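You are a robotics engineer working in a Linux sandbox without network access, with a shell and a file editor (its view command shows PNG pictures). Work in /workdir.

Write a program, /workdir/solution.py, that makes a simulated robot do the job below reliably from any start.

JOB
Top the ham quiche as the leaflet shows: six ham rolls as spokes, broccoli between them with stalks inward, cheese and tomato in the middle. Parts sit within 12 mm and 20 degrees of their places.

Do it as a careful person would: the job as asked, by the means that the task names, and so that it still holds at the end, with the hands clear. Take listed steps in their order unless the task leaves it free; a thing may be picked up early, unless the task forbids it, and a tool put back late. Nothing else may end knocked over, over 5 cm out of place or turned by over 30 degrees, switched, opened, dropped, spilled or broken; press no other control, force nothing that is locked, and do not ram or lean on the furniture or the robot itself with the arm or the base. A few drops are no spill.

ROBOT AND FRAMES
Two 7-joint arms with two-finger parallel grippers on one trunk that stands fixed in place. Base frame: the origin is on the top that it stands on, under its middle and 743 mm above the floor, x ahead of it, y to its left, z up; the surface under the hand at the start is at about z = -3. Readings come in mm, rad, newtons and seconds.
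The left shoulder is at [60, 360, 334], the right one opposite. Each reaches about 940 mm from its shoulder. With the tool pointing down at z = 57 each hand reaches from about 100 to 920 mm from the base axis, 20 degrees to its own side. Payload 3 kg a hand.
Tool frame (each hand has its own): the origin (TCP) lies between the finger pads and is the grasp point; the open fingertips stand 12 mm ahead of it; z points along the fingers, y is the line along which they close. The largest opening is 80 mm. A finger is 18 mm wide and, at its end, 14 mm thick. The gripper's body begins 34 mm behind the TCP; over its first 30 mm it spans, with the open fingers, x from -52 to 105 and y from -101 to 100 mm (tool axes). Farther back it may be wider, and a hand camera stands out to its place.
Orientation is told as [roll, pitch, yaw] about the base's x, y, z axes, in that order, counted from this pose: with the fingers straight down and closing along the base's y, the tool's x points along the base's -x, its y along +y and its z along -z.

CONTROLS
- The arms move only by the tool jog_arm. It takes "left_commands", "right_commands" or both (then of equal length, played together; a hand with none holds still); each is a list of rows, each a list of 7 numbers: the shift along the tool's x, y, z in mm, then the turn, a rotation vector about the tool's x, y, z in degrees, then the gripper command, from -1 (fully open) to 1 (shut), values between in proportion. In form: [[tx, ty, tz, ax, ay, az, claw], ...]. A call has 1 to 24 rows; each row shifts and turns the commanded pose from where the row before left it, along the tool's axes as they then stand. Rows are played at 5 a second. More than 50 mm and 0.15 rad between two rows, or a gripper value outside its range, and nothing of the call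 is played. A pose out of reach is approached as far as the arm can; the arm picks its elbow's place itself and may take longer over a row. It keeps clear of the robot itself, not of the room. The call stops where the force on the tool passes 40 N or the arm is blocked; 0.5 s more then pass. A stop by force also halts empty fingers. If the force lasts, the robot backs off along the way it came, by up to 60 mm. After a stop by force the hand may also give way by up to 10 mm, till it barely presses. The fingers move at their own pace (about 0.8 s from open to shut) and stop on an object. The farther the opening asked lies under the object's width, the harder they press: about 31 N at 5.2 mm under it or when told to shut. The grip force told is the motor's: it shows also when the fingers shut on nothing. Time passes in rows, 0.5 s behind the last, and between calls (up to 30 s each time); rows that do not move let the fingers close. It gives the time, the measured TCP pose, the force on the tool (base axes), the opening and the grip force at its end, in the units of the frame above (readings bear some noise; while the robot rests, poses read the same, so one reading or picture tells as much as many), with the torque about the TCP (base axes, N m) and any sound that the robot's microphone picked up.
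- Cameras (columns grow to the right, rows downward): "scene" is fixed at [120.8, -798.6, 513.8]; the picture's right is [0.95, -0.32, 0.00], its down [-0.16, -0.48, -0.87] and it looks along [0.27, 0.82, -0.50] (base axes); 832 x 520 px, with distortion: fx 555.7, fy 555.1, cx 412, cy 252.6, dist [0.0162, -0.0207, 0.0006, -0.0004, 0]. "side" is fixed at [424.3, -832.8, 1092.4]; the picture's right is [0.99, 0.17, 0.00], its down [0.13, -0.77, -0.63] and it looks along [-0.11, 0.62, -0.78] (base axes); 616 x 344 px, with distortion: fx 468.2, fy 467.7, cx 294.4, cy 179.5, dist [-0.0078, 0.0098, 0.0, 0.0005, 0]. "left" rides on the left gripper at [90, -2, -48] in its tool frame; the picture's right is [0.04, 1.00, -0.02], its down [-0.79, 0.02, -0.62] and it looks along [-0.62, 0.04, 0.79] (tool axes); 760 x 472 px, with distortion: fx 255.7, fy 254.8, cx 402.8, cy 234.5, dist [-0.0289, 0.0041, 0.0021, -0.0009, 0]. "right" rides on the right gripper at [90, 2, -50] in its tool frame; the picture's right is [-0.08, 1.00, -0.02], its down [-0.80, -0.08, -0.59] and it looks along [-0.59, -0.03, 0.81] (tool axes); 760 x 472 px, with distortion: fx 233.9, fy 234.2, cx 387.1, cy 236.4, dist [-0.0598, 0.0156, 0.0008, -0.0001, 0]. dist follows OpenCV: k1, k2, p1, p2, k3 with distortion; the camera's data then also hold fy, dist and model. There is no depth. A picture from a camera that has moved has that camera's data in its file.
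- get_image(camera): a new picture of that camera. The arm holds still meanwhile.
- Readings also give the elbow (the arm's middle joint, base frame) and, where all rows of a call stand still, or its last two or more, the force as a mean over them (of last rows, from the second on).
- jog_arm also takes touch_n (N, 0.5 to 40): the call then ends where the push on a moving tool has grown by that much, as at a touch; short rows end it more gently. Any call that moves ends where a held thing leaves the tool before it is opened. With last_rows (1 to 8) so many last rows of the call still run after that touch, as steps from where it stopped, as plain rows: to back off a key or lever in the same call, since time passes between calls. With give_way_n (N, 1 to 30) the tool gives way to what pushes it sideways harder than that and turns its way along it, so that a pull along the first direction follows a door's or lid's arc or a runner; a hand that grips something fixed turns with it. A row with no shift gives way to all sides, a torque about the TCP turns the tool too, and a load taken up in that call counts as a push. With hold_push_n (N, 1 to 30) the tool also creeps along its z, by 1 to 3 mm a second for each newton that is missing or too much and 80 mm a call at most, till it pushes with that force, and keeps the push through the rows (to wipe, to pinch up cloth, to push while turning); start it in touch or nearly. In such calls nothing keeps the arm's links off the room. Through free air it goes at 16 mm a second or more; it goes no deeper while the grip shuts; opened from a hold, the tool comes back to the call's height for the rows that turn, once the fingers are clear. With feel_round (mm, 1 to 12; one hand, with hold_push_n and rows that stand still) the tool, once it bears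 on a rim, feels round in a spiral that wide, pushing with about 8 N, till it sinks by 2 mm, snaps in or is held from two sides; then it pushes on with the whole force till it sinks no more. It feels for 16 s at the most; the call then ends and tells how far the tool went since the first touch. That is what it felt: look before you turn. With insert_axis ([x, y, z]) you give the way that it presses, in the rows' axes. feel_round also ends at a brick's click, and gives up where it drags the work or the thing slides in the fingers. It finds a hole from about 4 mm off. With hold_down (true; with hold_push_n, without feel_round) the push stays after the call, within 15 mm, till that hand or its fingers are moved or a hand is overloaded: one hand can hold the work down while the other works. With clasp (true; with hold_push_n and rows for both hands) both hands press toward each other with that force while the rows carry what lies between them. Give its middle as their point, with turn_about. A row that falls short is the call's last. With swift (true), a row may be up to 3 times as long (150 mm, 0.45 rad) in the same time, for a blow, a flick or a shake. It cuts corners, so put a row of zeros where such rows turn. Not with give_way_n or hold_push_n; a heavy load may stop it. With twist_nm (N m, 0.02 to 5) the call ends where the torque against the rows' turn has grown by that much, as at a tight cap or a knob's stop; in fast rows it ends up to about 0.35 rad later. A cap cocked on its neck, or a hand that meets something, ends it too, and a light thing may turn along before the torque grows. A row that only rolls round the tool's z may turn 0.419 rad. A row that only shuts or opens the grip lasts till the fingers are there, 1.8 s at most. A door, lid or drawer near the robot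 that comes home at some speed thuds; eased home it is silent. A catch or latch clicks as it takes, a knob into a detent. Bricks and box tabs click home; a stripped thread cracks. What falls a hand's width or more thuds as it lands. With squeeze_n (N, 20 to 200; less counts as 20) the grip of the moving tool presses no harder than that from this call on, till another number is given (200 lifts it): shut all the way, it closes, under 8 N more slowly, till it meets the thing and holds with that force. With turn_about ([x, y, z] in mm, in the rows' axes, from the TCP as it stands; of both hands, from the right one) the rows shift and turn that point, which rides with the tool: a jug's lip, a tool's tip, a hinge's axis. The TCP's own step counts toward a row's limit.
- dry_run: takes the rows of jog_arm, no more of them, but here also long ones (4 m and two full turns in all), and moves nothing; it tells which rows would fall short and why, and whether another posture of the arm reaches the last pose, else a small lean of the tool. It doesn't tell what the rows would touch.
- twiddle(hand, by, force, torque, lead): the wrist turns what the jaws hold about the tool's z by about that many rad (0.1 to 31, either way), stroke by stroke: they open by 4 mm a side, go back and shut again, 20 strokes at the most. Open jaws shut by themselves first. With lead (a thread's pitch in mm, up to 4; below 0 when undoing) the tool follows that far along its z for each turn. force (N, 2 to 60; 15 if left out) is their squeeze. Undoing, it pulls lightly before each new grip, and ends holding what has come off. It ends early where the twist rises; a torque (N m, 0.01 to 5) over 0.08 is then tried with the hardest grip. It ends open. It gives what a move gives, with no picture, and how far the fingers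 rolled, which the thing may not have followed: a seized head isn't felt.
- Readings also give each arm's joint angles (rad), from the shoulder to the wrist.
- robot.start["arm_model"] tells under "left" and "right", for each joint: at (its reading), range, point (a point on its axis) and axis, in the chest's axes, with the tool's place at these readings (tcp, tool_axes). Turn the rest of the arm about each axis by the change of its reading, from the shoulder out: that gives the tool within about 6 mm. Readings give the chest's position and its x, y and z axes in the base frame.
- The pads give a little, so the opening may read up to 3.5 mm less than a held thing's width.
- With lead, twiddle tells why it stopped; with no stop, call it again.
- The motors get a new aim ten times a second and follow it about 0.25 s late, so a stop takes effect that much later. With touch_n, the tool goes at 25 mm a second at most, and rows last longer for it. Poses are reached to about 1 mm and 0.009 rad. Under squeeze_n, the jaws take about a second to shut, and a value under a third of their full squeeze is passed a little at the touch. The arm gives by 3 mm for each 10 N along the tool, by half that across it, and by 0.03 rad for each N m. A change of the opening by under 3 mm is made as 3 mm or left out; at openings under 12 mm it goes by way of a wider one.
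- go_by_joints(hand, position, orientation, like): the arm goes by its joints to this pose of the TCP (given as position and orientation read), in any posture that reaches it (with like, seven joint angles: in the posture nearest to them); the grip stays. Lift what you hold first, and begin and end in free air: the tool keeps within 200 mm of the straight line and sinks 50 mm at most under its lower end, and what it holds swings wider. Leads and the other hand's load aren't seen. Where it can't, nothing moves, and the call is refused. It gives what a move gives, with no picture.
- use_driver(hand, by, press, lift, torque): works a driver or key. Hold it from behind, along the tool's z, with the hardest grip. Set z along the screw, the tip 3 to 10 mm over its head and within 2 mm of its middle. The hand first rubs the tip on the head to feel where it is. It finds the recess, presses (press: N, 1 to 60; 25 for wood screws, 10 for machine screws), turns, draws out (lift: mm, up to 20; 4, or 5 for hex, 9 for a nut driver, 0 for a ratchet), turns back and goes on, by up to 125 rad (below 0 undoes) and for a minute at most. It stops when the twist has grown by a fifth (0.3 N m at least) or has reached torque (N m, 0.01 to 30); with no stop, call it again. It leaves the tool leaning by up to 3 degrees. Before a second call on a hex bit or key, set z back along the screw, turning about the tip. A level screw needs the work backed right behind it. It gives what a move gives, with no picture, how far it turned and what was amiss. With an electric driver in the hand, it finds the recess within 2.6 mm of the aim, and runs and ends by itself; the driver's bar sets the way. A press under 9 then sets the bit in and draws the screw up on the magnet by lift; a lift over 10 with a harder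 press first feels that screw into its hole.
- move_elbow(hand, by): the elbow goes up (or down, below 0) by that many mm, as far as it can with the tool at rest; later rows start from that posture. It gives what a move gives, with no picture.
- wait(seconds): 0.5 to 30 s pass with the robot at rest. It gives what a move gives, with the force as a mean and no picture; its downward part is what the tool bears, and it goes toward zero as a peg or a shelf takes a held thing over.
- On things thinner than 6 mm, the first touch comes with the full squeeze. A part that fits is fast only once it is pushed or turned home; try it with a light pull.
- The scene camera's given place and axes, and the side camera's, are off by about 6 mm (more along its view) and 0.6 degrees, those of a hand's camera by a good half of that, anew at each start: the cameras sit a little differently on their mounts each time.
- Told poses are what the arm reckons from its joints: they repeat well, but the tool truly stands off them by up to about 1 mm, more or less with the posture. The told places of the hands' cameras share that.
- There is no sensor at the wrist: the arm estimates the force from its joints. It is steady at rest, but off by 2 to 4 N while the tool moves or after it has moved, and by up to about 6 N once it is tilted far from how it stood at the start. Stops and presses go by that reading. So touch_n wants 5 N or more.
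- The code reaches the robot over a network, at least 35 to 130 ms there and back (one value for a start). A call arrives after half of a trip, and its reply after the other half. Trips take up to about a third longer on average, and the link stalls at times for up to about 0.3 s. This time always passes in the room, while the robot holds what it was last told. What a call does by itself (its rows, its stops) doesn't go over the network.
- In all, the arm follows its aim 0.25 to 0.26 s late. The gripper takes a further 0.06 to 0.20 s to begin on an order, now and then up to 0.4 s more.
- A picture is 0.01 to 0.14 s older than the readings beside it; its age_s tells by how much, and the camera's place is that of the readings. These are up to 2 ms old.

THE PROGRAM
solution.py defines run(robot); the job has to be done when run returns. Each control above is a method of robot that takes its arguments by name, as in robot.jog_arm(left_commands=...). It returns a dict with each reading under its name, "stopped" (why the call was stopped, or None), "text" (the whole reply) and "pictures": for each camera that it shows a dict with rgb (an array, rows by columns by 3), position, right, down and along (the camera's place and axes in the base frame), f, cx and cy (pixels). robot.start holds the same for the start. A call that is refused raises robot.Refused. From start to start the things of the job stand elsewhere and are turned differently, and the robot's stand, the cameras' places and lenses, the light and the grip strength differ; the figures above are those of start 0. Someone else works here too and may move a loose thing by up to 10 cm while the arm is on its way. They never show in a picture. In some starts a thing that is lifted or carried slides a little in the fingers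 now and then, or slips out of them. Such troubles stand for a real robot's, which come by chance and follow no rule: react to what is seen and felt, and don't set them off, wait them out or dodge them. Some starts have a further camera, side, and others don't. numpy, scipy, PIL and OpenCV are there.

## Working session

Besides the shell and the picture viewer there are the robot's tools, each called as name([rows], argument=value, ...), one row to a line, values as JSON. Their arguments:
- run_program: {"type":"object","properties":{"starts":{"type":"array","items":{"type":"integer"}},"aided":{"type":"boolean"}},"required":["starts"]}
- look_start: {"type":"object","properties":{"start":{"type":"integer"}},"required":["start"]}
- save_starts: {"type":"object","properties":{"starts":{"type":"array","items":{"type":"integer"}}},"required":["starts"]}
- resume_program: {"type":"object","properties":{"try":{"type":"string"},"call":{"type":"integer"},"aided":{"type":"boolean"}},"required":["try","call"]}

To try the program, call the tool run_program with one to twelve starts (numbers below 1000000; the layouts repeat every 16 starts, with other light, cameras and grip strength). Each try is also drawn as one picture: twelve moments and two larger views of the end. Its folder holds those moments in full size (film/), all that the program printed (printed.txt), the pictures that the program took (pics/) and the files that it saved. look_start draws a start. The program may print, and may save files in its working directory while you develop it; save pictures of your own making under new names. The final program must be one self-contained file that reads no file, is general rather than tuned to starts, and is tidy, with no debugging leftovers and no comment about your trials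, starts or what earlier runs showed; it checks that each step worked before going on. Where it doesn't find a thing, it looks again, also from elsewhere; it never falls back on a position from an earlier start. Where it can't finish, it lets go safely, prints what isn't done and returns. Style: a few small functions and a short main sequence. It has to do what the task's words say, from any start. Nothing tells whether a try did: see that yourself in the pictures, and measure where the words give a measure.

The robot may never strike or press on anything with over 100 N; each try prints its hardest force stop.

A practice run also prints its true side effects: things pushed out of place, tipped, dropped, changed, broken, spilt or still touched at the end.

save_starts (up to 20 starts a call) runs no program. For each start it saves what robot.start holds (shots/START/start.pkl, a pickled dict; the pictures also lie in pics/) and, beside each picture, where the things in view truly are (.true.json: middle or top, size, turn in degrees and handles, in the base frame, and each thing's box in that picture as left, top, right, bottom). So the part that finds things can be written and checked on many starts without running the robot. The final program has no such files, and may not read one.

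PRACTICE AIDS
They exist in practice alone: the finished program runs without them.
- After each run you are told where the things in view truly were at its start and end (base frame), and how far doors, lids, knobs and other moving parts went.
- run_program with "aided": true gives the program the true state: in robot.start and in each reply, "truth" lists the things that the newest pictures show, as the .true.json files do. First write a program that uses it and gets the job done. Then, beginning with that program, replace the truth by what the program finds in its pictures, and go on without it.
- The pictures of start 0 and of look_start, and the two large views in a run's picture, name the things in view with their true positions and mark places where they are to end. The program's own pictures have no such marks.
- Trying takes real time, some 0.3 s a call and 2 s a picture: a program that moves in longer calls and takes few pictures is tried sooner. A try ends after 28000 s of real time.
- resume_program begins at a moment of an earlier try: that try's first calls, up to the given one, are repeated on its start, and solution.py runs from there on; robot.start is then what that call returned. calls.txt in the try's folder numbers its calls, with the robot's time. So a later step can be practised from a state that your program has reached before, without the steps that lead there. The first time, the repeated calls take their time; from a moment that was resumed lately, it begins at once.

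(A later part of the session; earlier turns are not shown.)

run_program(starts=[9,25], aided=true)

```text
start 9: the program crashed; ended at 94 s after 61 calls; force stops 0; side effects: floret is still touched; picture: runs/023_start9/film.png
truly, at the start (base frame, mm): ham quiche middle [362.0, 74.0, 23.0], turned -89.0 degrees; broccoli floret middle [404.0, 526.0, 8.0], turned -177.0 degrees; broccoli floret middle [329.0, 388.0, 12.0], turned 20.0 degrees; broccoli floret middle [349.0, 345.0, 12.0], turned 163.0 degrees; broccoli floret middle [391.0, 443.0, 12.0], turned 56.0 degrees; broccoli floret middle [432.0, 387.0, 12.0], turned 94.0 degrees; broccoli floret middle [414.0, 324.0, 12.0], turned -107.0 degrees; ham roll middle [222.0, -105.0, 17.0], turned -14.0 degrees; ham roll middle [224.0, -156.0, 17.0], turned -26.0 degrees; ham roll middle [180.0, -195.0, 17.0], turned 157.0 degrees; ham roll middle [317.0, -121.0, 17.0], turned -18.0 degrees; ham roll middle [304.0, -176.0, 17.0], turned 24.0 degrees; ham roll middle [299.0, -222.0, 17.0], turned 161.0 degrees; goat cheese round middle [286.0, -310.0, 16.0], turned 42.0 degrees; cherry tomato half middle [237.0, -241.0, 17.0], turned -174.0 degrees; quiche leaflet middle [586.0, -1.0, 132.0], turned -105.0 degrees
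truly, at the end (base frame, mm): ham quiche middle [362.0, 74.0, 23.0], turned -89.0 degrees; broccoli floret middle [404.0, 526.0, 8.0], turned -177.0 degrees; broccoli floret middle [329.0, 388.0, 12.0], turned 20.0 degrees; broccoli floret middle [350.0, 345.0, 12.0], turned 163.0 degrees; broccoli floret middle [391.0, 443.0, 12.0], turned 56.0 degrees; broccoli floret middle [432.0, 389.0, 12.0], turned 88.0 degrees; broccoli floret middle [414.0, 324.0, 12.0], turned -107.0 degrees; ham roll middle [222.0, -105.0, 17.0], turned -14.0 degrees; ham roll middle [224.0, -156.0, 17.0], turned -26.0 degrees; ham roll middle [180.0, -195.0, 17.0], turned 157.0 degrees; ham roll middle [317.0, -121.0, 17.0], turned -18.0 degrees; ham roll middle [304.0, -176.0, 17.0], turned 24.0 degrees; ham roll middle [299.0, -222.0, 17.0], turned 161.0 degrees; goat cheese round middle [286.0, -310.0, 16.0], turned 42.0 degrees; cherry tomato half middle [237.0, -241.0, 17.0], turned -174.0 degrees; floret plate middle [399.0, 372.0, 12.0], turned -102.0 degrees
(5, 0, 0) 23.5:25.6/11 23.5:25.6/12 25.7:26.2/7 0.0:25.3/17 0.0:25.3/17
(-12, 0, 0) 6.0:7.9/10 6.0:7.6/24 8.2:7.6/21 0.0:7.6/21 0.0:7.3/26
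(0, 90, 0) 35.3:36.5/8 35.3:36.2/9 37.5:37.4/0 0.0:34.6/18 0.0:34.6/18
(8.5, 30, 0) 21.3:23.2/12 21.3:23.2/10 23.5:24.2/4 0.0:22.4/17 0.0:22.2/18
Traceback (most recent call last):
  File "solution.py", line 868, in run
    pose=hand_pose(Hold(g,180,0,2.5),p); a.opening=g.width+10; a.move(pose+[0,0,50,0,0]); a.lower(pose,3); o=[]
                                                                                          ~~~~~~~^^^^^^^^
  File "solution.py", line 379, in lower
    self.move(pose + lag, step=2, touch_n=5)
    ~~~~~~~~~^^^^^^^^^^^^^^^^^^^^^^^^^^^^^^^
  File "solution.py", line 364, in move
    self.jog(poses[first:first + 24], **options)
    ~~~~~~~~^^^^^^^^^^^^^^^^^^^^^^^^^^^^^^^^^^^^
  File "solution.py", line 354, in jog
    raise Trouble((self.reply["stopped"] or f"the {self.name} arm fell short").split(";")[0])
<run_path>.Trouble: stopped in row 14 (left hand): the force on the tool changed by as much as was asked

start 25: the program crashed; ended at 94 s after 61 calls; force stops 0; side effects: floret broken; picture: runs/023_start25/film.png
truly, at the start (base frame, mm): ham quiche middle [362.0, 74.0, 23.0], turned -89.0 degrees; broccoli floret middle [404.0, 526.0, 8.0], turned -177.0 degrees; broccoli floret middle [329.0, 388.0, 12.0], turned 20.0 degrees; broccoli floret middle [349.0, 345.0, 12.0], turned 163.0 degrees; broccoli floret middle [391.0, 443.0, 12.0], turned 56.0 degrees; broccoli floret middle [432.0, 387.0, 12.0], turned 94.0 degrees; broccoli floret middle [414.0, 324.0, 12.0], turned -107.0 degrees; ham roll middle [222.0, -105.0, 17.0], turned -14.0 degrees; ham roll middle [224.0, -156.0, 17.0], turned -26.0 degrees; ham roll middle [180.0, -195.0, 17.0], turned 157.0 degrees; ham roll middle [317.0, -121.0, 17.0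], turned -18.0 degrees; ham roll middle [304.0, -176.0, 17.0], turned 24.0 degrees; ham roll middle [299.0, -222.0, 17.0], turned 161.0 degrees; goat cheese round middle [286.0, -310.0, 16.0], turned 42.0 degrees; cherry tomato half middle [237.0, -241.0, 17.0], turned -174.0 degrees; quiche leaflet middle [586.0, -1.0, 132.0], turned -105.0 degrees
truly, at the end (base frame, mm): ham quiche middle [362.0, 74.0, 23.0], turned -89.0 degrees; broccoli floret middle [404.0, 526.0, 8.0], turned -177.0 degrees; broccoli floret middle [329.0, 388.0, 12.0], turned 20.0 degrees; broccoli floret middle [349.0, 345.0, 12.0], turned 163.0 degrees; broccoli floret middle [391.0, 443.0, 12.0], turned 56.0 degrees; broccoli floret middle [432.0, 387.0, 12.0], turned 86.0 degrees; broccoli floret middle [414.0, 324.0, 12.0], turned -107.0 degrees; ham roll middle [222.0, -105.0, 17.0], turned -14.0 degrees; ham roll middle [224.0, -156.0, 17.0], turned -26.0 degrees; ham roll middle [180.0, -195.0, 17.0], turned 157.0 degrees; ham roll middle [317.0, -121.0, 17.0], turned -18.0 degrees; ham roll middle [304.0, -176.0, 17.0], turned 24.0 degrees; ham roll middle [299.0, -222.0, 17.0], turned 161.0 degrees; goat cheese round middle [286.0, -310.0, 16.0], turned 42.0 degrees; cherry tomato half middle [237.0, -241.0, 17.0], turned -174.0 degrees; floret plate middle [399.0, 372.0, 12.0], turned -102.0 degrees
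(5, 0, 0) 23.5:25.4/11 23.5:25.4/12 25.7:26.2/7 0.0:25.1/18 0.0:25.1/18
(-12, 0, 0) 6.0:7.0/20 6.0:6.6/23 8.2:9.0/0 0.0:6.1/20 0.0:5.8/20
(0, 90, 0) 35.3:36.5/10 35.3:36.6/7 37.5:37.8/2 0.0:35.4/18 0.0:35.5/16
(8.5, 30, 0) 21.3:19.0/29 21.3:21.1/1 23.5:24.2/0 0.0:19.2/18 0.0:19.0/18
Traceback (most recent call last):
  File "solution.py", line 868, in run
    pose=hand_pose(Hold(g,180,0,2.5),p); a.opening=g.width+10; a.move(pose+[0,0,50,0,0]); a.lower(pose,3); o=[]
                                                                                          ~~~~~~~^^^^^^^^
  File "solution.py", line 379, in lower
    self.move(pose + lag, step=2, touch_n=5)
    ~~~~~~~~~^^^^^^^^^^^^^^^^^^^^^^^^^^^^^^^
  File "solution.py", line 364, in move
    self.jog(poses[first:first + 24], **options)
    ~~~~~~~~^^^^^^^^^^^^^^^^^^^^^^^^^^^^^^^^^^^^
  File "solution.py", line 354, in jog
    raise Trouble((self.reply["stopped"] or f"the {self.name} arm fell short").split(";")[0])
<run_path>.Trouble: stopped in row 13 (left hand): the force on the tool changed by as much as was asked
```

```bash
cd /workdir && wc -l core.py devtail.py && sed -n 1,330p core.py
```

```text
  861 core.py
   69 devtail.py
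  930 total
"""Tops the ham quiche in the leaflet's order: cheese, florets, ham rolls, tomato.

Lengths are mm and angles degrees, in the base frame. A hand's pose is
[x, y, z, yaw, pitch], where pitch leans the hand about its closing line.
"""
from collections import namedtuple
from dataclasses import dataclass, replace
from itertools import combinations, product

import cv2
import numpy as np
from numpy.linalg import norm
from scipy import ndimage
from scipy.optimize import least_squares
from scipy.spatial import cKDTree
from scipy.spatial.transform import Rotation


class Trouble(Exception):
    """A step did not go as planned."""


# ---------------------------------------------------------------- geometry

def wrap(angle, period=360):
    return (angle + period / 2) % period - period / 2


def turned(points, yaw):
    cos, sin = np.cos(np.radians(yaw)), np.sin(np.radians(yaw))
    return np.asarray(points, float) @ [[cos, sin, 0], [-sin, cos, 0], [0, 0, 1]]


def apart(a, b):
    """Distance as seen from above."""
    return norm(np.asarray(a)[..., :2] - np.asarray(b)[..., :2], axis=-1)


def bearing(start, goal):
    return np.degrees(np.arctan2(goal[1] - start[1], goal[0] - start[0]))


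def grid(middle, count, step):
    """A level square of points, count steps to each side of middle."""
    x, y = np.mgrid[-count:count + 1, -count:count + 1] * step
    return np.dstack([x, y, 0 * x]) + np.asarray(middle, float)


def axes(pose):
    return Rotation.from_euler("yz", [pose[4], pose[3]], degrees=True).as_matrix() * [-1, 1, -1]


def standing(*rings):
    """A body round the z axis, from (radius, z)."""
    a = np.linspace(0, 2 * np.pi, 64, endpoint=False)
    return np.array([np.c_[r * np.cos(a), r * np.sin(a), z + 0 * a] for r, z in rings])


def lying(*rings):
    """A body round the x axis, from (x, half width, half height)."""
    a = np.linspace(0, 2 * np.pi, 24, endpoint=False)
    return np.array([np.c_[x + 0 * a, w * np.cos(a), h * np.sin(a)] for x, w, h in rings])


# ---------------------------------------------------------------- the things

# A pinch `along` the part's axis from its middle; the hand is turned from that axis and moved `ahead` its own way.
Grip = namedtuple("Grip", "along turn ahead width risk")


@dataclass(eq=False)
class Kind:
    name: str
    shape: np.ndarray       # rings of points round its middle
    level: float            # height of its middle over what it lies on
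    hue: tuple = (-200, 200)
    saturation: tuple = (-1, 2)
    brightness: tuple = (-1, 2)
    smoothness: float = 0   # how much edges that cross its length count against a match
    least: float = .53      # the score that a match needs
    period: int = 1         # the turn after which it looks the same
    grips: list = ()
    count: int = 1
    radius: float = 0       # of its places on the quiche
    azimuth: float = 0      # of the first of them


@dataclass(eq=False)
class Thing:
    kind: Kind
    at: np.ndarray
    yaw: float = 0
    score: float = 0

    def surface(self):
        rings = self.kind.shape
        return self.at + turned(np.linspace(rings[:-1], rings[1:], 30 // len(rings)), self.yaw).reshape(-1, 3)

    def near(self, other, distance, angle):
        return apart(self.at, other.at) < distance and abs(wrap(self.yaw - other.yaw, self.kind.period)) < angle


def of(kind, things):
    return [thing for thing in things if thing.kind is kind]


def round_grips(width):
    return [Grip(0, turn, ahead, width, abs(ahead) / 3) for ahead in (0, -5, 5) for turn in range(0, 180, 15)]


CHEESE = Kind("cheese round", standing((21, -5.5), (21, 5.5)), 6.5,
              saturation=(-1, .3), brightness=(.35, 2), least=.57, grips=round_grips(42.2))
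TOMATO = Kind("tomato half", standing((15, -8.5), (14.5, -3), (11, 3.5), (4, 8.5)), 8.5,
              hue=(-11, 21), saturation=(.62, 2), grips=round_grips(28))
FLORET = Kind("broccoli floret", lying((-19.5, 4.5, 4.5), (-7, 4.5, 4.5), (0, 8, 6), (4, 12.5, 8), (9, 13.7, 8.5),
                                       (15, 11, 7), (19.5, 4, 3)) - [0, 0, 1.5], 8.5,
              hue=(52, 118), saturation=(.3, 2), brightness=(-1, .9), period=360, count=6, radius=59.5,
              grips=[Grip(5, 0, 0, 26.7, 0), Grip(11, 0, 0, 26.7, 1), Grip(-12, 0, 0, 9.2, 2),
                     *(Grip(8.5, turn, ahead, 25.5, 3) for turn in (30, -30) for ahead in (0, 4)),
                     *(Grip(8.5, turn, 5, 24.5, 4.5) for turn in (48, -48)),
                     Grip(0, 90, 0, 38.5, 3),
                     *(Grip(0, turn, ahead, 38, 5) for turn in (90, 76, 104) for ahead in (5, -5))])
HAM = Kind("ham roll", lying((-26, 8.7, 8), (26, 8.7, 8)), 8,
           hue=(-37, 27), saturation=(.03, .65), smoothness=.7, least=.58, period=180, count=6, radius=54, azimuth=30,
           grips=[Grip(along, 0, 0, 18.5, abs(along) / 5) for along in (0, 7, -7, 14, -14)])
QUICHE = Kind("quiche", standing((84.5, 0), (84.5, 0)), 22.5, hue=(-55, 15), saturation=(.15, 2))
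TIN_RIM = Kind("rim of the tin", standing((116, 0), (116, 0)), 41.5)
PLATE = Kind("plate", standing((135.5, 0), (135.5, 0)), 24, hue=(162, 212), saturation=(.35, 2), least=.38)
BOARD = Kind("board", np.array([[(130, 95, z), (-130, 95, z), (-130, -95, z), (130, -95, z)] for z in (-5, 5)]), 5,
             hue=(93, 177), saturation=(.1, 2), least=.42, period=180)
ORDER = CHEESE, FLORET, HAM, TOMATO

FILLING = 26.5                                                      # its height over the table
PROFILES = {QUICHE: ([86, 88, 95, 98, 118], [FILLING, 28.5, 43.5, 47, 47]),  # radii, heights
            PLATE: ([95, 101, 112, 136], [4, 10, 25, 25])}
OUTSET = {FLORET: 3.5, HAM: 2}  # they go this much farther out, to leave room for the fingers and the cheese
SQUEEZE = 3.2                   # the jaws are asked to close this far under a part's width


# ---------------------------------------------------------------- seeing

CLEAR_ROWS = 300    # the fingers show in the rows below


def slopes(image):
    return cv2.Sobel(image, cv2.CV_32F, 1, 0, scale=1 / 8) + 1j * cv2.Sobel(image, cv2.CV_32F, 0, 1, scale=1 / 8)


def features(rgb, kind):
    """For each pixel its edge (direction as a doubled angle, and strength) and how well its colour suits kind."""
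    rgb = cv2.GaussianBlur(rgb.astype(np.float32), (0, 0), .8)
    slope = slopes(np.log(rgb + 15))
    edge = (slope ** 2).sum(2) / ((abs(slope) ** 2).sum(2) + .004)
    hue, saturation, brightness = cv2.split(cv2.cvtColor(rgb / 255, cv2.COLOR_RGB2HSV))
    margins = [(np.ptp(kind.hue) / 2 - abs(wrap(hue - np.mean(kind.hue)))) / 100,
               saturation - kind.saturation[0], kind.saturation[1] - saturation,
               brightness - kind.brightness[0], kind.brightness[1] - brightness]
    colour = np.clip(.5 + 10 * np.min(margins, 0), 0, 1)
    return np.dstack([edge.real, edge.imag, abs(edge), colour]).astype(np.float32)


def template(kind, yaw, slant, count, step):
    """Weights for features() that score 1 on a perfect outline of kind, seen at a slant."""
    rings = turned(kind.shape, yaw)
    rings = (rings[..., :2] - rings[..., 2:] * slant)[..., ::-1] / step + count
    rings = np.int32(np.round((3 * rings + 1) * 16))
    inside = np.zeros((6 * count + 3,) * 2, np.float32)
    for pair in zip(rings, rings[1:]):
        cv2.fillConvexPoly(inside, cv2.convexHull(np.vstack(pair)), 1, shift=4)
    inside = cv2.resize(inside, (2 * count + 1,) * 2, interpolation=cv2.INTER_AREA)
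    outside = cv2.dilate(inside, np.ones((7, 7))) - inside
    edge = slopes(cv2.GaussianBlur(inside, (0, 0), .6)) ** 2
    core = cv2.erode(inside, np.ones((3, 3)))
    grain = kind.smoothness * core / core.sum()
    edge = edge / abs(edge).sum() + grain * np.exp(-2j * np.radians(yaw))
    colour = inside / inside.sum() - .6 * outside / outside.sum()
    return np.dstack([edge.real, edge.imag, -grain, colour]).astype(np.float32) / 2


class View:
    """A picture of a hand camera, whose told place and axes are put right by `mount`."""

    def __init__(self, picture, mount):
        self.rgb, self.dist = picture["rgb"], np.array(picture["dist"], float)
        self.lens = np.array([[picture["f"], 0, picture["cx"]], [0, picture["fy"], picture["cy"]], [0, 0, 1]])
        told = np.array([picture["right"], picture["down"], picture["along"]]).T
        self.eye = picture["position"] + told @ mount[:3]
        self.axes = told @ Rotation.from_rotvec(mount[3:], degrees=True).as_matrix()

    def pixels(self, points):
        ray = (points - self.eye) @ self.axes
        flat = ray[..., :2] / np.maximum(ray[..., 2:], 1)
        r2 = np.minimum((flat ** 2).sum(-1, keepdims=True), 5)
        (k1, k2), skew = self.dist[:2], self.dist[[3, 2]]
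        flat = flat * (1 + k1 * r2 + k2 * r2 ** 2 + 2 * flat @ skew[:, None]) + r2 * skew
        return np.float32(flat * self.lens.diagonal()[:2] + self.lens[:2, 2])

    def slant(self, point):
        return (self.eye - point)[:2] / (self.eye - point)[2]

    def sees(self, point):
        column, row = self.pixels(point)
        return 25 < column < self.rgb.shape[1] - 25 and 15 < row < CLEAR_ROWS and norm(self.slant(point)) < 1.2

    def features(self, points, kind):
        return features(cv2.remap(self.rgb, self.pixels(points), None, cv2.INTER_LINEAR), kind)

    def matches(self, kind, middle, reach, step, least=-1):
        """What looks like kind within reach of middle and level with it, the best first."""
        size = int((norm(kind.shape, axis=2).max() + 6) / step) + 4
        points = grid(middle, reach // step + size, step)
        seen, points = self.features(points, kind), points[size:-size, size:-size]
        yaws = np.arange(0, kind.period, 4 if kind is BOARD else 6 * step)
        scores = np.array([cv2.matchTemplate(seen, template(kind, yaw, self.slant(middle), size, step), cv2.TM_CCORR)
                           for yaw in yaws])
        best, found = scores.max(0), []
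        for i, j in np.argwhere((best == ndimage.maximum_filter(best, 30 // step)) & (best > least)):
            rows, columns = slice(max(i - 3, 0), i + 4), slice(max(j - 3, 0), j + 4)
            yaw = yaws[scores[:, i, j].argmax()]
            turns = wrap(yaws - yaw, kind.period)
            weights = np.exp((scores[:, rows, columns] - best[i, j]) / .03) * (abs(turns) < 20)[:, None, None]
            weights = weights / weights.sum(dtype=float)
            found.append(Thing(kind, np.tensordot(weights.sum(0), points[rows, columns]),
                               yaw + weights.sum((1, 2)) @ turns, best[i, j]))
        return sorted(found, key=lambda thing: -thing.score)

    def refit(self, thing):
        return self.matches(thing.kind, thing.at, 18, 1)[0]


def distinct(things):
    """Of things that share a spot, the best."""
    kept = []
    for thing in sorted(things, key=lambda thing: -thing.score):
        if all(apart(thing.at, other.at) > 16 for other in kept):
            kept.append(thing)
    return kept


def triangulate(views, guess):
    """The guess, fitted in the views most nearly above it. It scores 0 unless two of them agree."""
    views = sorted((view for view in views if view.sees(guess.at)), key=lambda view: norm(view.slant(guess.at)))
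    fits = sorted(((view, view.refit(guess)) for view in views[:4]), key=lambda pair: -pair[1].score)
    fits = [(view, fit) for view, fit in fits[:3] if fit.score > .85 * guess.kind.least]
    if len(fits) < 2:
        return replace(guess, score=0)
    lines = np.vstack([np.c_[np.eye(2), -view.slant(fit.at)] for view, fit in fits] + [[0, 0, .05]])
    shifts = np.concatenate([(fit.at - guess.at)[:2] for _, fit in fits] + [[0]])
    shift = np.linalg.lstsq(lines, shifts, rcond=None)[0]
    agreed = abs(lines @ shift - shifts).max() < 4 and abs(shift[2]) < 15
    best, second = fits[0][1], fits[1][1]
    return replace(best, at=guess.at + shift, score=agreed * (best.score + second.score) / 2)


def shared_spots(pictures):
    """Rows of: the numbers of two pictures and, in each camera's axes, the ray to a spot that both show."""
    sift, found, rows = cv2.SIFT_create(2000, contrastThreshold=.015), [], []
    for view in (View(picture, np.zeros(6)) for picture in pictures):
        spots, looks = sift.detectAndCompute(view.rgb[:CLEAR_ROWS], None)
        flat = cv2.undistortPoints(cv2.KeyPoint_convert(spots) - .25, view.lens, view.dist)[:, 0]
        found.append((np.c_[flat, np.ones(len(flat))], looks))
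    for (i, (rays_i, looks_i)), (j, (rays_j, looks_j)) in combinations(enumerate(found), 2):
        rows += [(i, j, *rays_i[a.queryIdx], *rays_j[a.trainIdx])
                 for a, b in cv2.BFMatcher().knnMatch(looks_i, looks_j, k=2) if a.distance < .7 * b.distance]
    return np.array(rows)


def calibrate(pictures):
    """The camera mount that makes the rays to shared spots meet, and the points where they do."""
    def meet(mount):
        views = [View(picture, mount) for picture in pictures]
        eyes, turns = np.array([view.eye for view in views]), np.array([view.axes for view in views])
        i, j = spots[:, :2].astype(int).T
        a, b = np.einsum("nij,nj->ni", turns[i], spots[:, 2:5]), np.einsum("nij,nj->ni", turns[j], spots[:, 5:])
        across, way = np.cross(a, b), eyes[j] - eyes[i]
        points = eyes[i] + a * ((np.cross(way, b) * across).sum(1) / (across ** 2).sum(1))[:, None]
        depth = norm(points - eyes[i], axis=1) + norm(points - eyes[j], axis=1)
        return (way * across).sum(1) / norm(across, axis=1) * 500 / depth, points

    spots = shared_spots(pictures)
    miss, points = meet(np.zeros(6))
    spots = spots[(abs(miss) < 15) & (points[:, 2] > -60) & (points[:, 2] < 280)]
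    mount = least_squares(lambda mount: np.r_[meet(mount)[0], mount / [3, 3, 3, .3, .3, .3]],
                          np.zeros(6), loss="soft_l1", f_scale=.3).x
    miss, points = meet(mount)
    return mount, points[abs(miss) < 1]


# ---------------------------------------------------------------- the arms

FEET = {"left": (60, 360), "right": (60, -360)}
# The hand as boxes in tool axes, each reaching back from its z.
FINGER = (9.5, 14.5, 12.5), (11, 21, -8), (11, 28, -17)                # half width, thickness, z
BODY = ((-22, 22, 101, -34), (-33, 33, 104, -50), (-52, 0, 18, -45),   # x from, x to, half of y, z
        (0, 108, 22, -34), (-60, 60, 60, -110))


def room(pose, opening, points):
    """How far the nearest of the points is from the hand."""
    x, y, z = ((points - pose[:3]) @ axes(pose)).T
    out = abs(y) - opening / 2
    boxes = [(abs(x) - half, -out, out - thick, z - end) for half, thick, end in FINGER]
    boxes += [(low - x, x - high, abs(y) - half, z - end) for low, high, half, end in BODY]
    return np.max(boxes, axis=1).min(initial=30)


class Arm:
    def __init__(self, robot, name):
        self.robot, self.name, self.reply = robot, name, robot.start
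        self.foot, self.side = FEET[name], np.sign(FEET[name][1])
        self.ready = np.array([350, 330 * self.side, 390, 0, 5.])
        self.parked = np.array([230, 650 * self.side, 400, 60 * self.side, 0.])
        self.home = np.array([330, -10 * self.side, 175, 0, 0.])    # here the upper arm stands upright
        self.opening, self.mount = 80, np.zeros(6)
        self.failed = []    # the holds tried since one last worked
        self.adopt_reading()

    def read(self, what):
        return np.array(self.reply[f"{self.name}_{what}"])

    def adopt_reading(self):
        roll, pitch, yaw = self.read("orientation")
        self.pose = self.unwound([*self.read("position"), np.degrees(yaw), np.degrees(pitch)])
        self.axes = Rotation.from_euler("xyz", [roll, pitch, yaw]).as_matrix() * [-1, 1, -1]

    def twist(self, pose):
        """How far the wrist is turned from the middle of its range."""
        return wrap(pose[3] - bearing(self.foot, pose) + 45 * self.side)

    def unwound(self, pose):
```

```bash
cd /workdir && sed -n 330,640p core.py
```

```text
    def unwound(self, pose):
        return np.array([*pose[:3], bearing(self.foot, pose) - 45 * self.side + self.twist(pose), pose[4]])

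    def may_reach(self, pose):
        x, y, z = (pose[:3] - [*self.foot, 334]) @ axes(pose)
        shoulder_to_wrist = np.hypot(np.hypot(x, y) - 88, z - 207)
        return 214 < shoulder_to_wrist < 712 and abs(self.twist(pose)) + abs(pose[4]) < 150

    def rows(self, poses):
        rows, place, frame = [], self.pose[:3], self.axes
        for pose in poses:
            turn = Rotation.from_matrix(frame.T @ axes(pose)).as_rotvec(degrees=True)
            rows.append(np.r_[(pose[:3] - place) @ frame, turn, 1 - self.opening / 40].tolist())
            place, frame = pose[:3], axes(pose)
        return {f"{self.name}_commands": rows}

    def reaches(self, way):
        return "every row is in reach" in self.robot.dry_run(**self.rows(way))["text"]

    def jog(self, poses, **options):
        self.reply = self.robot.jog_arm(**self.rows(poses), **options)
        self.pose, self.axes = poses[-1], axes(poses[-1])
        if self.reply["stopped"] or norm(self.read("position") - self.pose[:3]) > 12:
            self.adopt_reading()
            raise Trouble((self.reply["stopped"] or f"the {self.name} arm fell short").split(";")[0])

    def move(self, *way, step=45, **options):
        poses = [self.pose]
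        for goal in map(self.unwound, way):
            change = goal - poses[-1]
            count = int(np.ceil(max(norm(change[:3]) / step, norm(change[3:]) / 7.5)))
            poses += list(np.linspace(poses[-1], goal, count + 1)[1:])
        poses = poses[1:] + poses[-1:] * 2
        for first in range(0, len(poses), 24):
            self.jog(poses[first:first + 24], **options)

    def straighten(self, pose):
        """Goes to pose by the joints, into the posture that has the elbow on top."""
        heading = np.radians(bearing(self.foot, pose)) * self.side
        self.reply = self.robot.go_by_joints(hand=self.name, position=pose[:3].tolist(),
                                             orientation=np.radians([0, pose[4], pose[3]]).tolist(),
                                             like=[-heading, 0, 0, 2.5, 0, 1, -heading])
        self.adopt_reading()

    def lower(self, pose, slack):
        """Goes down to pose, or to a light touch at most slack above it."""
        self.move([*pose[:2], self.pose[2], *pose[3:]], pose + [0, 0, 28, 0, 0])
        lag = np.r_[self.pose[:3] - self.read("position"), 0, 0]
        try:
            self.move(pose + lag, step=2, touch_n=5)
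        except Trouble:
            if self.pose[2] > pose[2] + slack:
                raise

    def set_jaws(self, opening):
        self.opening = float(np.clip(opening, 0, 80))
        self.jog([self.pose])

    def holds(self):
        return self.read("grip_width") > self.opening + .6 and self.read("grip_force") > 2

    def picture(self):
        return self.robot.get_image(camera=self.name)["pictures"][self.name]

    def look(self):
        return View(self.picture(), self.mount)

    def tour(self, poses):
        """Pictures from those of the poses that are in reach."""
        pictures = []
        for pose in map(self.unwound, poses):
            if self.reaches(np.linspace(self.pose, pose, 8)):
                self.move(pose)
                pictures.append(self.picture())
        return pictures


# ---------------------------------------------------------------- what lies where

class Scene:
    def __init__(self):
        self.table = 0.
        self.dishes = {}                # the quiche, the plate and the board
        self.laid = []                  # parts on the quiche
        self.sighted = []               # what looks like a part elsewhere
        self.glimpsed = []              # what may be a floret half under the plate
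        self.tall = np.zeros((0, 3))    # points on the leaflet and other tall things
        self.phase = 0.                 # how the pattern is turned

    @property
    def middle(self):
        return self.dishes[QUICHE].at

    @property
    def loose(self):
        """The likeliest of the sighted parts, as many as the quiche lacks."""
        sighted = sorted(self.sighted, key=lambda part: (self.may_be_print(part), -part.score))
        return [part for kind in ORDER for part in of(kind, sighted)[:kind.count - len(of(kind, self.laid))]]

    def ground(self, points, dishes=None):
        """Height of the table, the dishes and the robot's feet at these points."""
        heights = [140. * (apart(points, foot) < 55) for foot in (*FEET.values(), (-10, 0))]
        for dish in dishes or self.dishes.values():
            if dish.kind is BOARD:
                heights.append(10. * (abs(turned(points - dish.at, -dish.yaw))[..., :2] < [130, 95]).all(-1))
            else:
                heights.append(np.interp(apart(points, dish.at), *PROFILES[dish.kind], right=0))
        return self.table + np.max(heights, 0)

    def obstacles(self, middle, part):
        """Points of everything round middle but the part."""
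        points = np.vstack([grid(middle, 25, 2).reshape(-1, 3), grid(middle, 25, 8).reshape(-1, 3)])
        points[:, 2] = self.ground(points)
        walls = [points - [0, 0, depth] for depth in (0, 10, 20, 35, 60, 90, 120)]
        points = np.vstack(walls + [other.surface() for other in self.loose + self.laid if other is not part])
        return points[points[:, 2] > self.table]

    def covered(self, part):
        """Whether it lies under the rim of a dish."""
        return self.ground(part.surface()).max() > part.at[2] + 14

    def find_dishes(self, views, side):
        for kind in QUICHE, PLATE, BOARD:
            found = [(dish, view) for view in views
                     for dish in view.matches(kind, [300, view.eye[1], self.table + kind.level], 240, 4, kind.least)
                     if view.sees(dish.at)]
            if found:
                dish, view = max(found, key=lambda pair: pair[0].score - .2 * norm(pair[1].slant(pair[0].at)))
                dish, known = view.matches(kind, dish.at, 12, 2)[0], self.dishes.get(kind)
                if not known or dish.score > known.score - (.15 if dish.at[1] * side > 0 else -.15):
                    self.dishes[kind] = dish

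    def find_loose(self, views, side):
        """Finds the parts that lie on one side of the table."""
        found = []
        for kind in ORDER:
            guesses = distinct(guess for view in views
                               for guess in view.matches(kind, [*view.eye[:2], self.table + 13], 300, 2, .4)
                               if apart(guess.at, self.middle) > 105 and guess.at[1] * side > -30)
            found += [triangulate(views, guess) for guess in guesses[:kind.count + 10]]
            if kind is FLORET:
                self.glimpsed = guesses + [guess for guess in self.glimpsed if guess.at[1] * side < 0]
        found = [part for part in found if part.score > part.kind.least]
        for part in found:
            floor = self.ground(part.surface())
            part.at[2] = np.clip(part.at[2] - part.kind.level, floor.min(), floor.max()) + part.kind.level
        self.sighted = distinct(found + [part for part in self.sighted if part.at[1] * side < 0])

    def may_be_print(self, part):
        """The plate's printed fruit can pass for anything but a floret."""
        return part.kind is not FLORET and PLATE in self.dishes and apart(part.at, self.dishes[PLATE].at) < 135

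    def check_quiche(self, view, outlines):
        """The middle of the first of these outlines that shows where the quiche should be."""
        for outline in outlines:
            found = view.matches(outline, [*self.middle[:2], self.table + outline.level], 60, 2)[0]
            if apart(found.at, self.middle) < 10:
                return found.at
        raise Trouble("the quiche is not where it was")

    def find_laid(self, view):
        self.middle[:2], self.laid = self.check_quiche(view, [TIN_RIM])[:2], []
        for kind in ORDER:
            guesses = view.matches(kind, [*self.middle[:2], self.places(kind)[0].at[2]], 105, 1, .3)
            fits = [view.refit(guess) for guess in guesses if apart(guess.at, self.middle) < 105]
            on_filling = .35 if kind is HAM else .45    # ham has the filling's colour
            self.laid += distinct(part for part in fits if part.score > kind.least
                                  or (part.score > on_filling and apart(part.at, self.middle) < 78))[:kind.count]
        self.follow_turn()

    def follow_turn(self):
        """Turns the pattern along if the laid parts show that the quiche was turned."""
        turns = [wrap(part.yaw - part.kind.azimuth - self.phase, 60) for part in self.laid if part.kind.radius]
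        common = np.exp(6j * np.radians(turns)).sum()
        if abs(common) > max(1.8, .7 * len(turns)) and abs(np.angle(common, deg=True)) > 6 * 6:
            self.phase += np.angle(common, deg=True) / 6

    def places(self, kind, farther=0):
        height = self.table + FILLING + kind.level + (2 * CHEESE.level if kind is TOMATO else 0)
        yaws = self.phase + kind.azimuth + 60 * np.arange(kind.count)
        return [Thing(kind, turned([kind.radius + farther, 0, 0], yaw) + [*self.middle[:2], height], yaw)
                for yaw in yaws]

    def sits(self, part, place):
        """Until the ham comes there is room to correct a part, so the limits are tighter."""
        limits = (11, 18) if of(HAM, self.laid) else (8.5 if part.kind.radius else 5.5, 11)
        return part.kind is place.kind and part.near(place, *limits)

    def open_places(self, kind):
        """Where parts of kind are still to be put."""
        aims = self.places(kind, OUTSET.get(kind, 0))
        return [aim for aim, place in zip(aims, self.places(kind))
                if not any(self.sits(part, place) for part in self.laid)]

    def spare(self, kind):
        """The parts of kind that lie badly on the quiche, or else those off it, the hardest to reach first."""
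        astray = [part for part in of(kind, self.laid)
                  if not any(self.sits(part, place) for place in self.places(kind))]
        return astray or sorted(of(kind, self.loose), key=lambda part: apart(part.at, list(FEET.values())).min())

    def resting_spots(self, part):
        """Free, flat spots on the plate or the board, where a part can be put down to be taken anew."""
        points = np.vstack([grid(dish.at, 3, 35).reshape(-1, 3) for dish in self.dishes.values()])
        spots = []
        for point in points:
            floor = self.ground(grid(point, 1, 28)) - self.table
            if (np.ptp(floor) == 0 and 0 < floor.max() < 15 and apart(point, part.at) > 40
                    and all(apart(point, other.at) > 55 for other in self.loose if other is not part)):
                at = np.array([*point[:2], self.table + floor.max() + part.kind.level])
                spots += [Thing(part.kind, at, yaw) for yaw in range(0, part.kind.period, 30)]
        return spots

    def plate_goals(self, stands):
        """Where the plate may go, near the first of its stands so far, to lay a floret bare; the best first."""
        plate, florets = self.dishes[PLATE], of(FLORET, self.loose)
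        missing = len(florets + of(FLORET, self.laid)) < FLORET.count
        hidden = [part.at for part in florets + self.glimpsed * missing if 112 < apart(part.at, plate.at) < 175]
        if not (hidden or missing):
            return []
        avoid, least_gain = (hidden[:1], 8) if hidden else (stands, 30)
        others = [dish for dish in self.dishes.values() if dish is not plate]
        in_the_way = np.vstack([self.tall, *(part.at for part in self.loose if part.kind is not FLORET)])
        goals = [stands[0] + turned([43, 0, 0], yaw) for yaw in range(0, 360, 15)]
        goals = [goal for goal in goals if apart(goal, avoid).min() > apart(plate.at, avoid).min() + least_gain
                 and self.ground(Thing(PLATE, goal).surface(), others).max() == self.table
                 and (apart(in_the_way, goal) > 170).all()]
        return sorted(goals, key=lambda goal: -apart(goal, avoid).min() - apart(goal, self.middle) / 100)

    def above(self, pose):
        return np.array([*pose[:2], max(pose[2], self.table + 90), *pose[3:]])

    def route(self, arm, start, goal):
        """A way to above goal: the hand turns upright in a lane between the robot and the leaflet."""
        start, goal = arm.unwound(self.above(start)), arm.unwound(self.above(goal))
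        lane = np.linspace(start, goal, 6) * [1, 1, 1, 1, 0]
        round_foot = arm.foot[0] + np.sqrt(np.maximum(305 ** 2 - (lane[:, 1] - arm.foot[1]) ** 2, 0))
        lane[:, 0] = np.maximum(round_foot, np.clip(self.middle[0], 275, 350))
        return [start, *lane, goal]

    def allows(self, arm, pose):
        """Whether the pose may be in reach and keeps off the leaflet and what stands behind it."""
        wrist = pose[:3] - 300 * axes(pose)[:, 2]
        return (arm.may_reach(pose) and arm.may_reach(self.above(pose))
                and wrist[0] < max(self.middle[0] + 200, pose[0] + 1)
                and room(pose, 80, self.tall[apart(self.tall, pose) < 300]) > 15)


# ---------------------------------------------------------------- choosing a hold

Hold = namedtuple("Hold", "grip flip pitch lift")
Move = namedtuple("Move", "part hold pick_room place place_room")


def hand_pose(hold, part):
    """Where the hand is when it has this hold on the part."""
    yaw, lean = part.yaw + hold.grip.turn + hold.flip, np.radians(hold.pitch)
    height = hold.lift - part.kind.level + 12.6 * np.cos(lean) + 9 * abs(np.sin(lean))
    ahead = hold.grip.ahead + 6 * np.sin(lean)
    at = part.at + turned([hold.grip.along, 0, 0], part.yaw) + turned([ahead, 0, height], yaw)
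    return np.array([*at, yaw, hold.pitch])


def room_for(hold, part, obstacles):
    tips = part.at[2] - part.kind.level + hold.lift
    return room(hand_pose(hold, part), hold.grip.width, obstacles[obstacles[:, 2] > tips - 1])


def holds(scene, arm, part, most_risk):
    """The holds for which there is room, each with that room, the least risky first."""
    obstacles, found = scene.obstacles(part.at, part), []
    least_room = -2 if part in scene.laid else 1.5
    lifts = [5] if part.kind is HAM else [2.5, 5]
    for hold in map(Hold._make, product(part.kind.grips, (0, 180), (0, 10, 20, -15, 30, 40, 48), lifts)):
        pose = hand_pose(hold, part)
        if scene.allows(arm, pose) and (free := room_for(hold, part, obstacles)) > least_room:
            step = np.ptp(scene.ground(pose[:3] + np.outer([-.5, .5], hold.grip.width * axes(pose)[:, 1])))
            repeats = sum((old.grip == hold.grip) + (old[1:3] == hold[1:3]) for old in arm.failed)
            risk = hold.grip.risk + abs(hold.pitch) / 15 + hold.lift / 2 + step / 2 + 40 / (free + 3) + repeats
            found.append((risk + abs(arm.twist(pose)) / 200, hold, free))
    return [(hold, free) for risk, hold, free in sorted(found) if risk < most_risk]


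def set_downs(scene, arm, hold, targets):
    """The hand's poses that put the held part on one of the targets, each with its room, the best first.

    Where the fingers do not fit between the neighbours, they stay just above them.
    """
    found = []
    for target, obstacles in targets:
        for turn in range(0, 360, max(target.kind.period, 30)):
            if not scene.allows(arm, hand_pose(hold, replace(target, yaw=target.yaw + turn))):
                continue
            for height in 1, 4, 7, 9, 11, 14:
                goal = replace(target, at=target.at + [0, 0, height], yaw=target.yaw + turn)
                if (free := room_for(hold, goal, obstacles)) > 3:
                    pose = hand_pose(hold, goal)
                    found.append((15 / free + height / 2 + abs(arm.twist(pose)) / 100, pose, free))
                    break
    return [(pose, free) for _, pose, free in sorted(found, key=lambda entry: entry[0])]


def plan(scene, arm, part, options, targets):
    """A Move of the part to one of the targets that this arm can make, or None."""
    targets, out_of_reach = [(target, scene.obstacles(target.at, part)) for target in targets], set()
    for hold, pick_room in options:
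        pick, posture = hand_pose(hold, part), (hold.grip.turn, hold.flip, hold.pitch)
        way = [*scene.route(arm, arm.pose, pick), pick]
        if posture in out_of_reach:
            continue
        for place, place_room in set_downs(scene, arm, hold, targets)[:5]:
            if arm.reaches([*way, *scene.route(arm, pick, place), place]):
```

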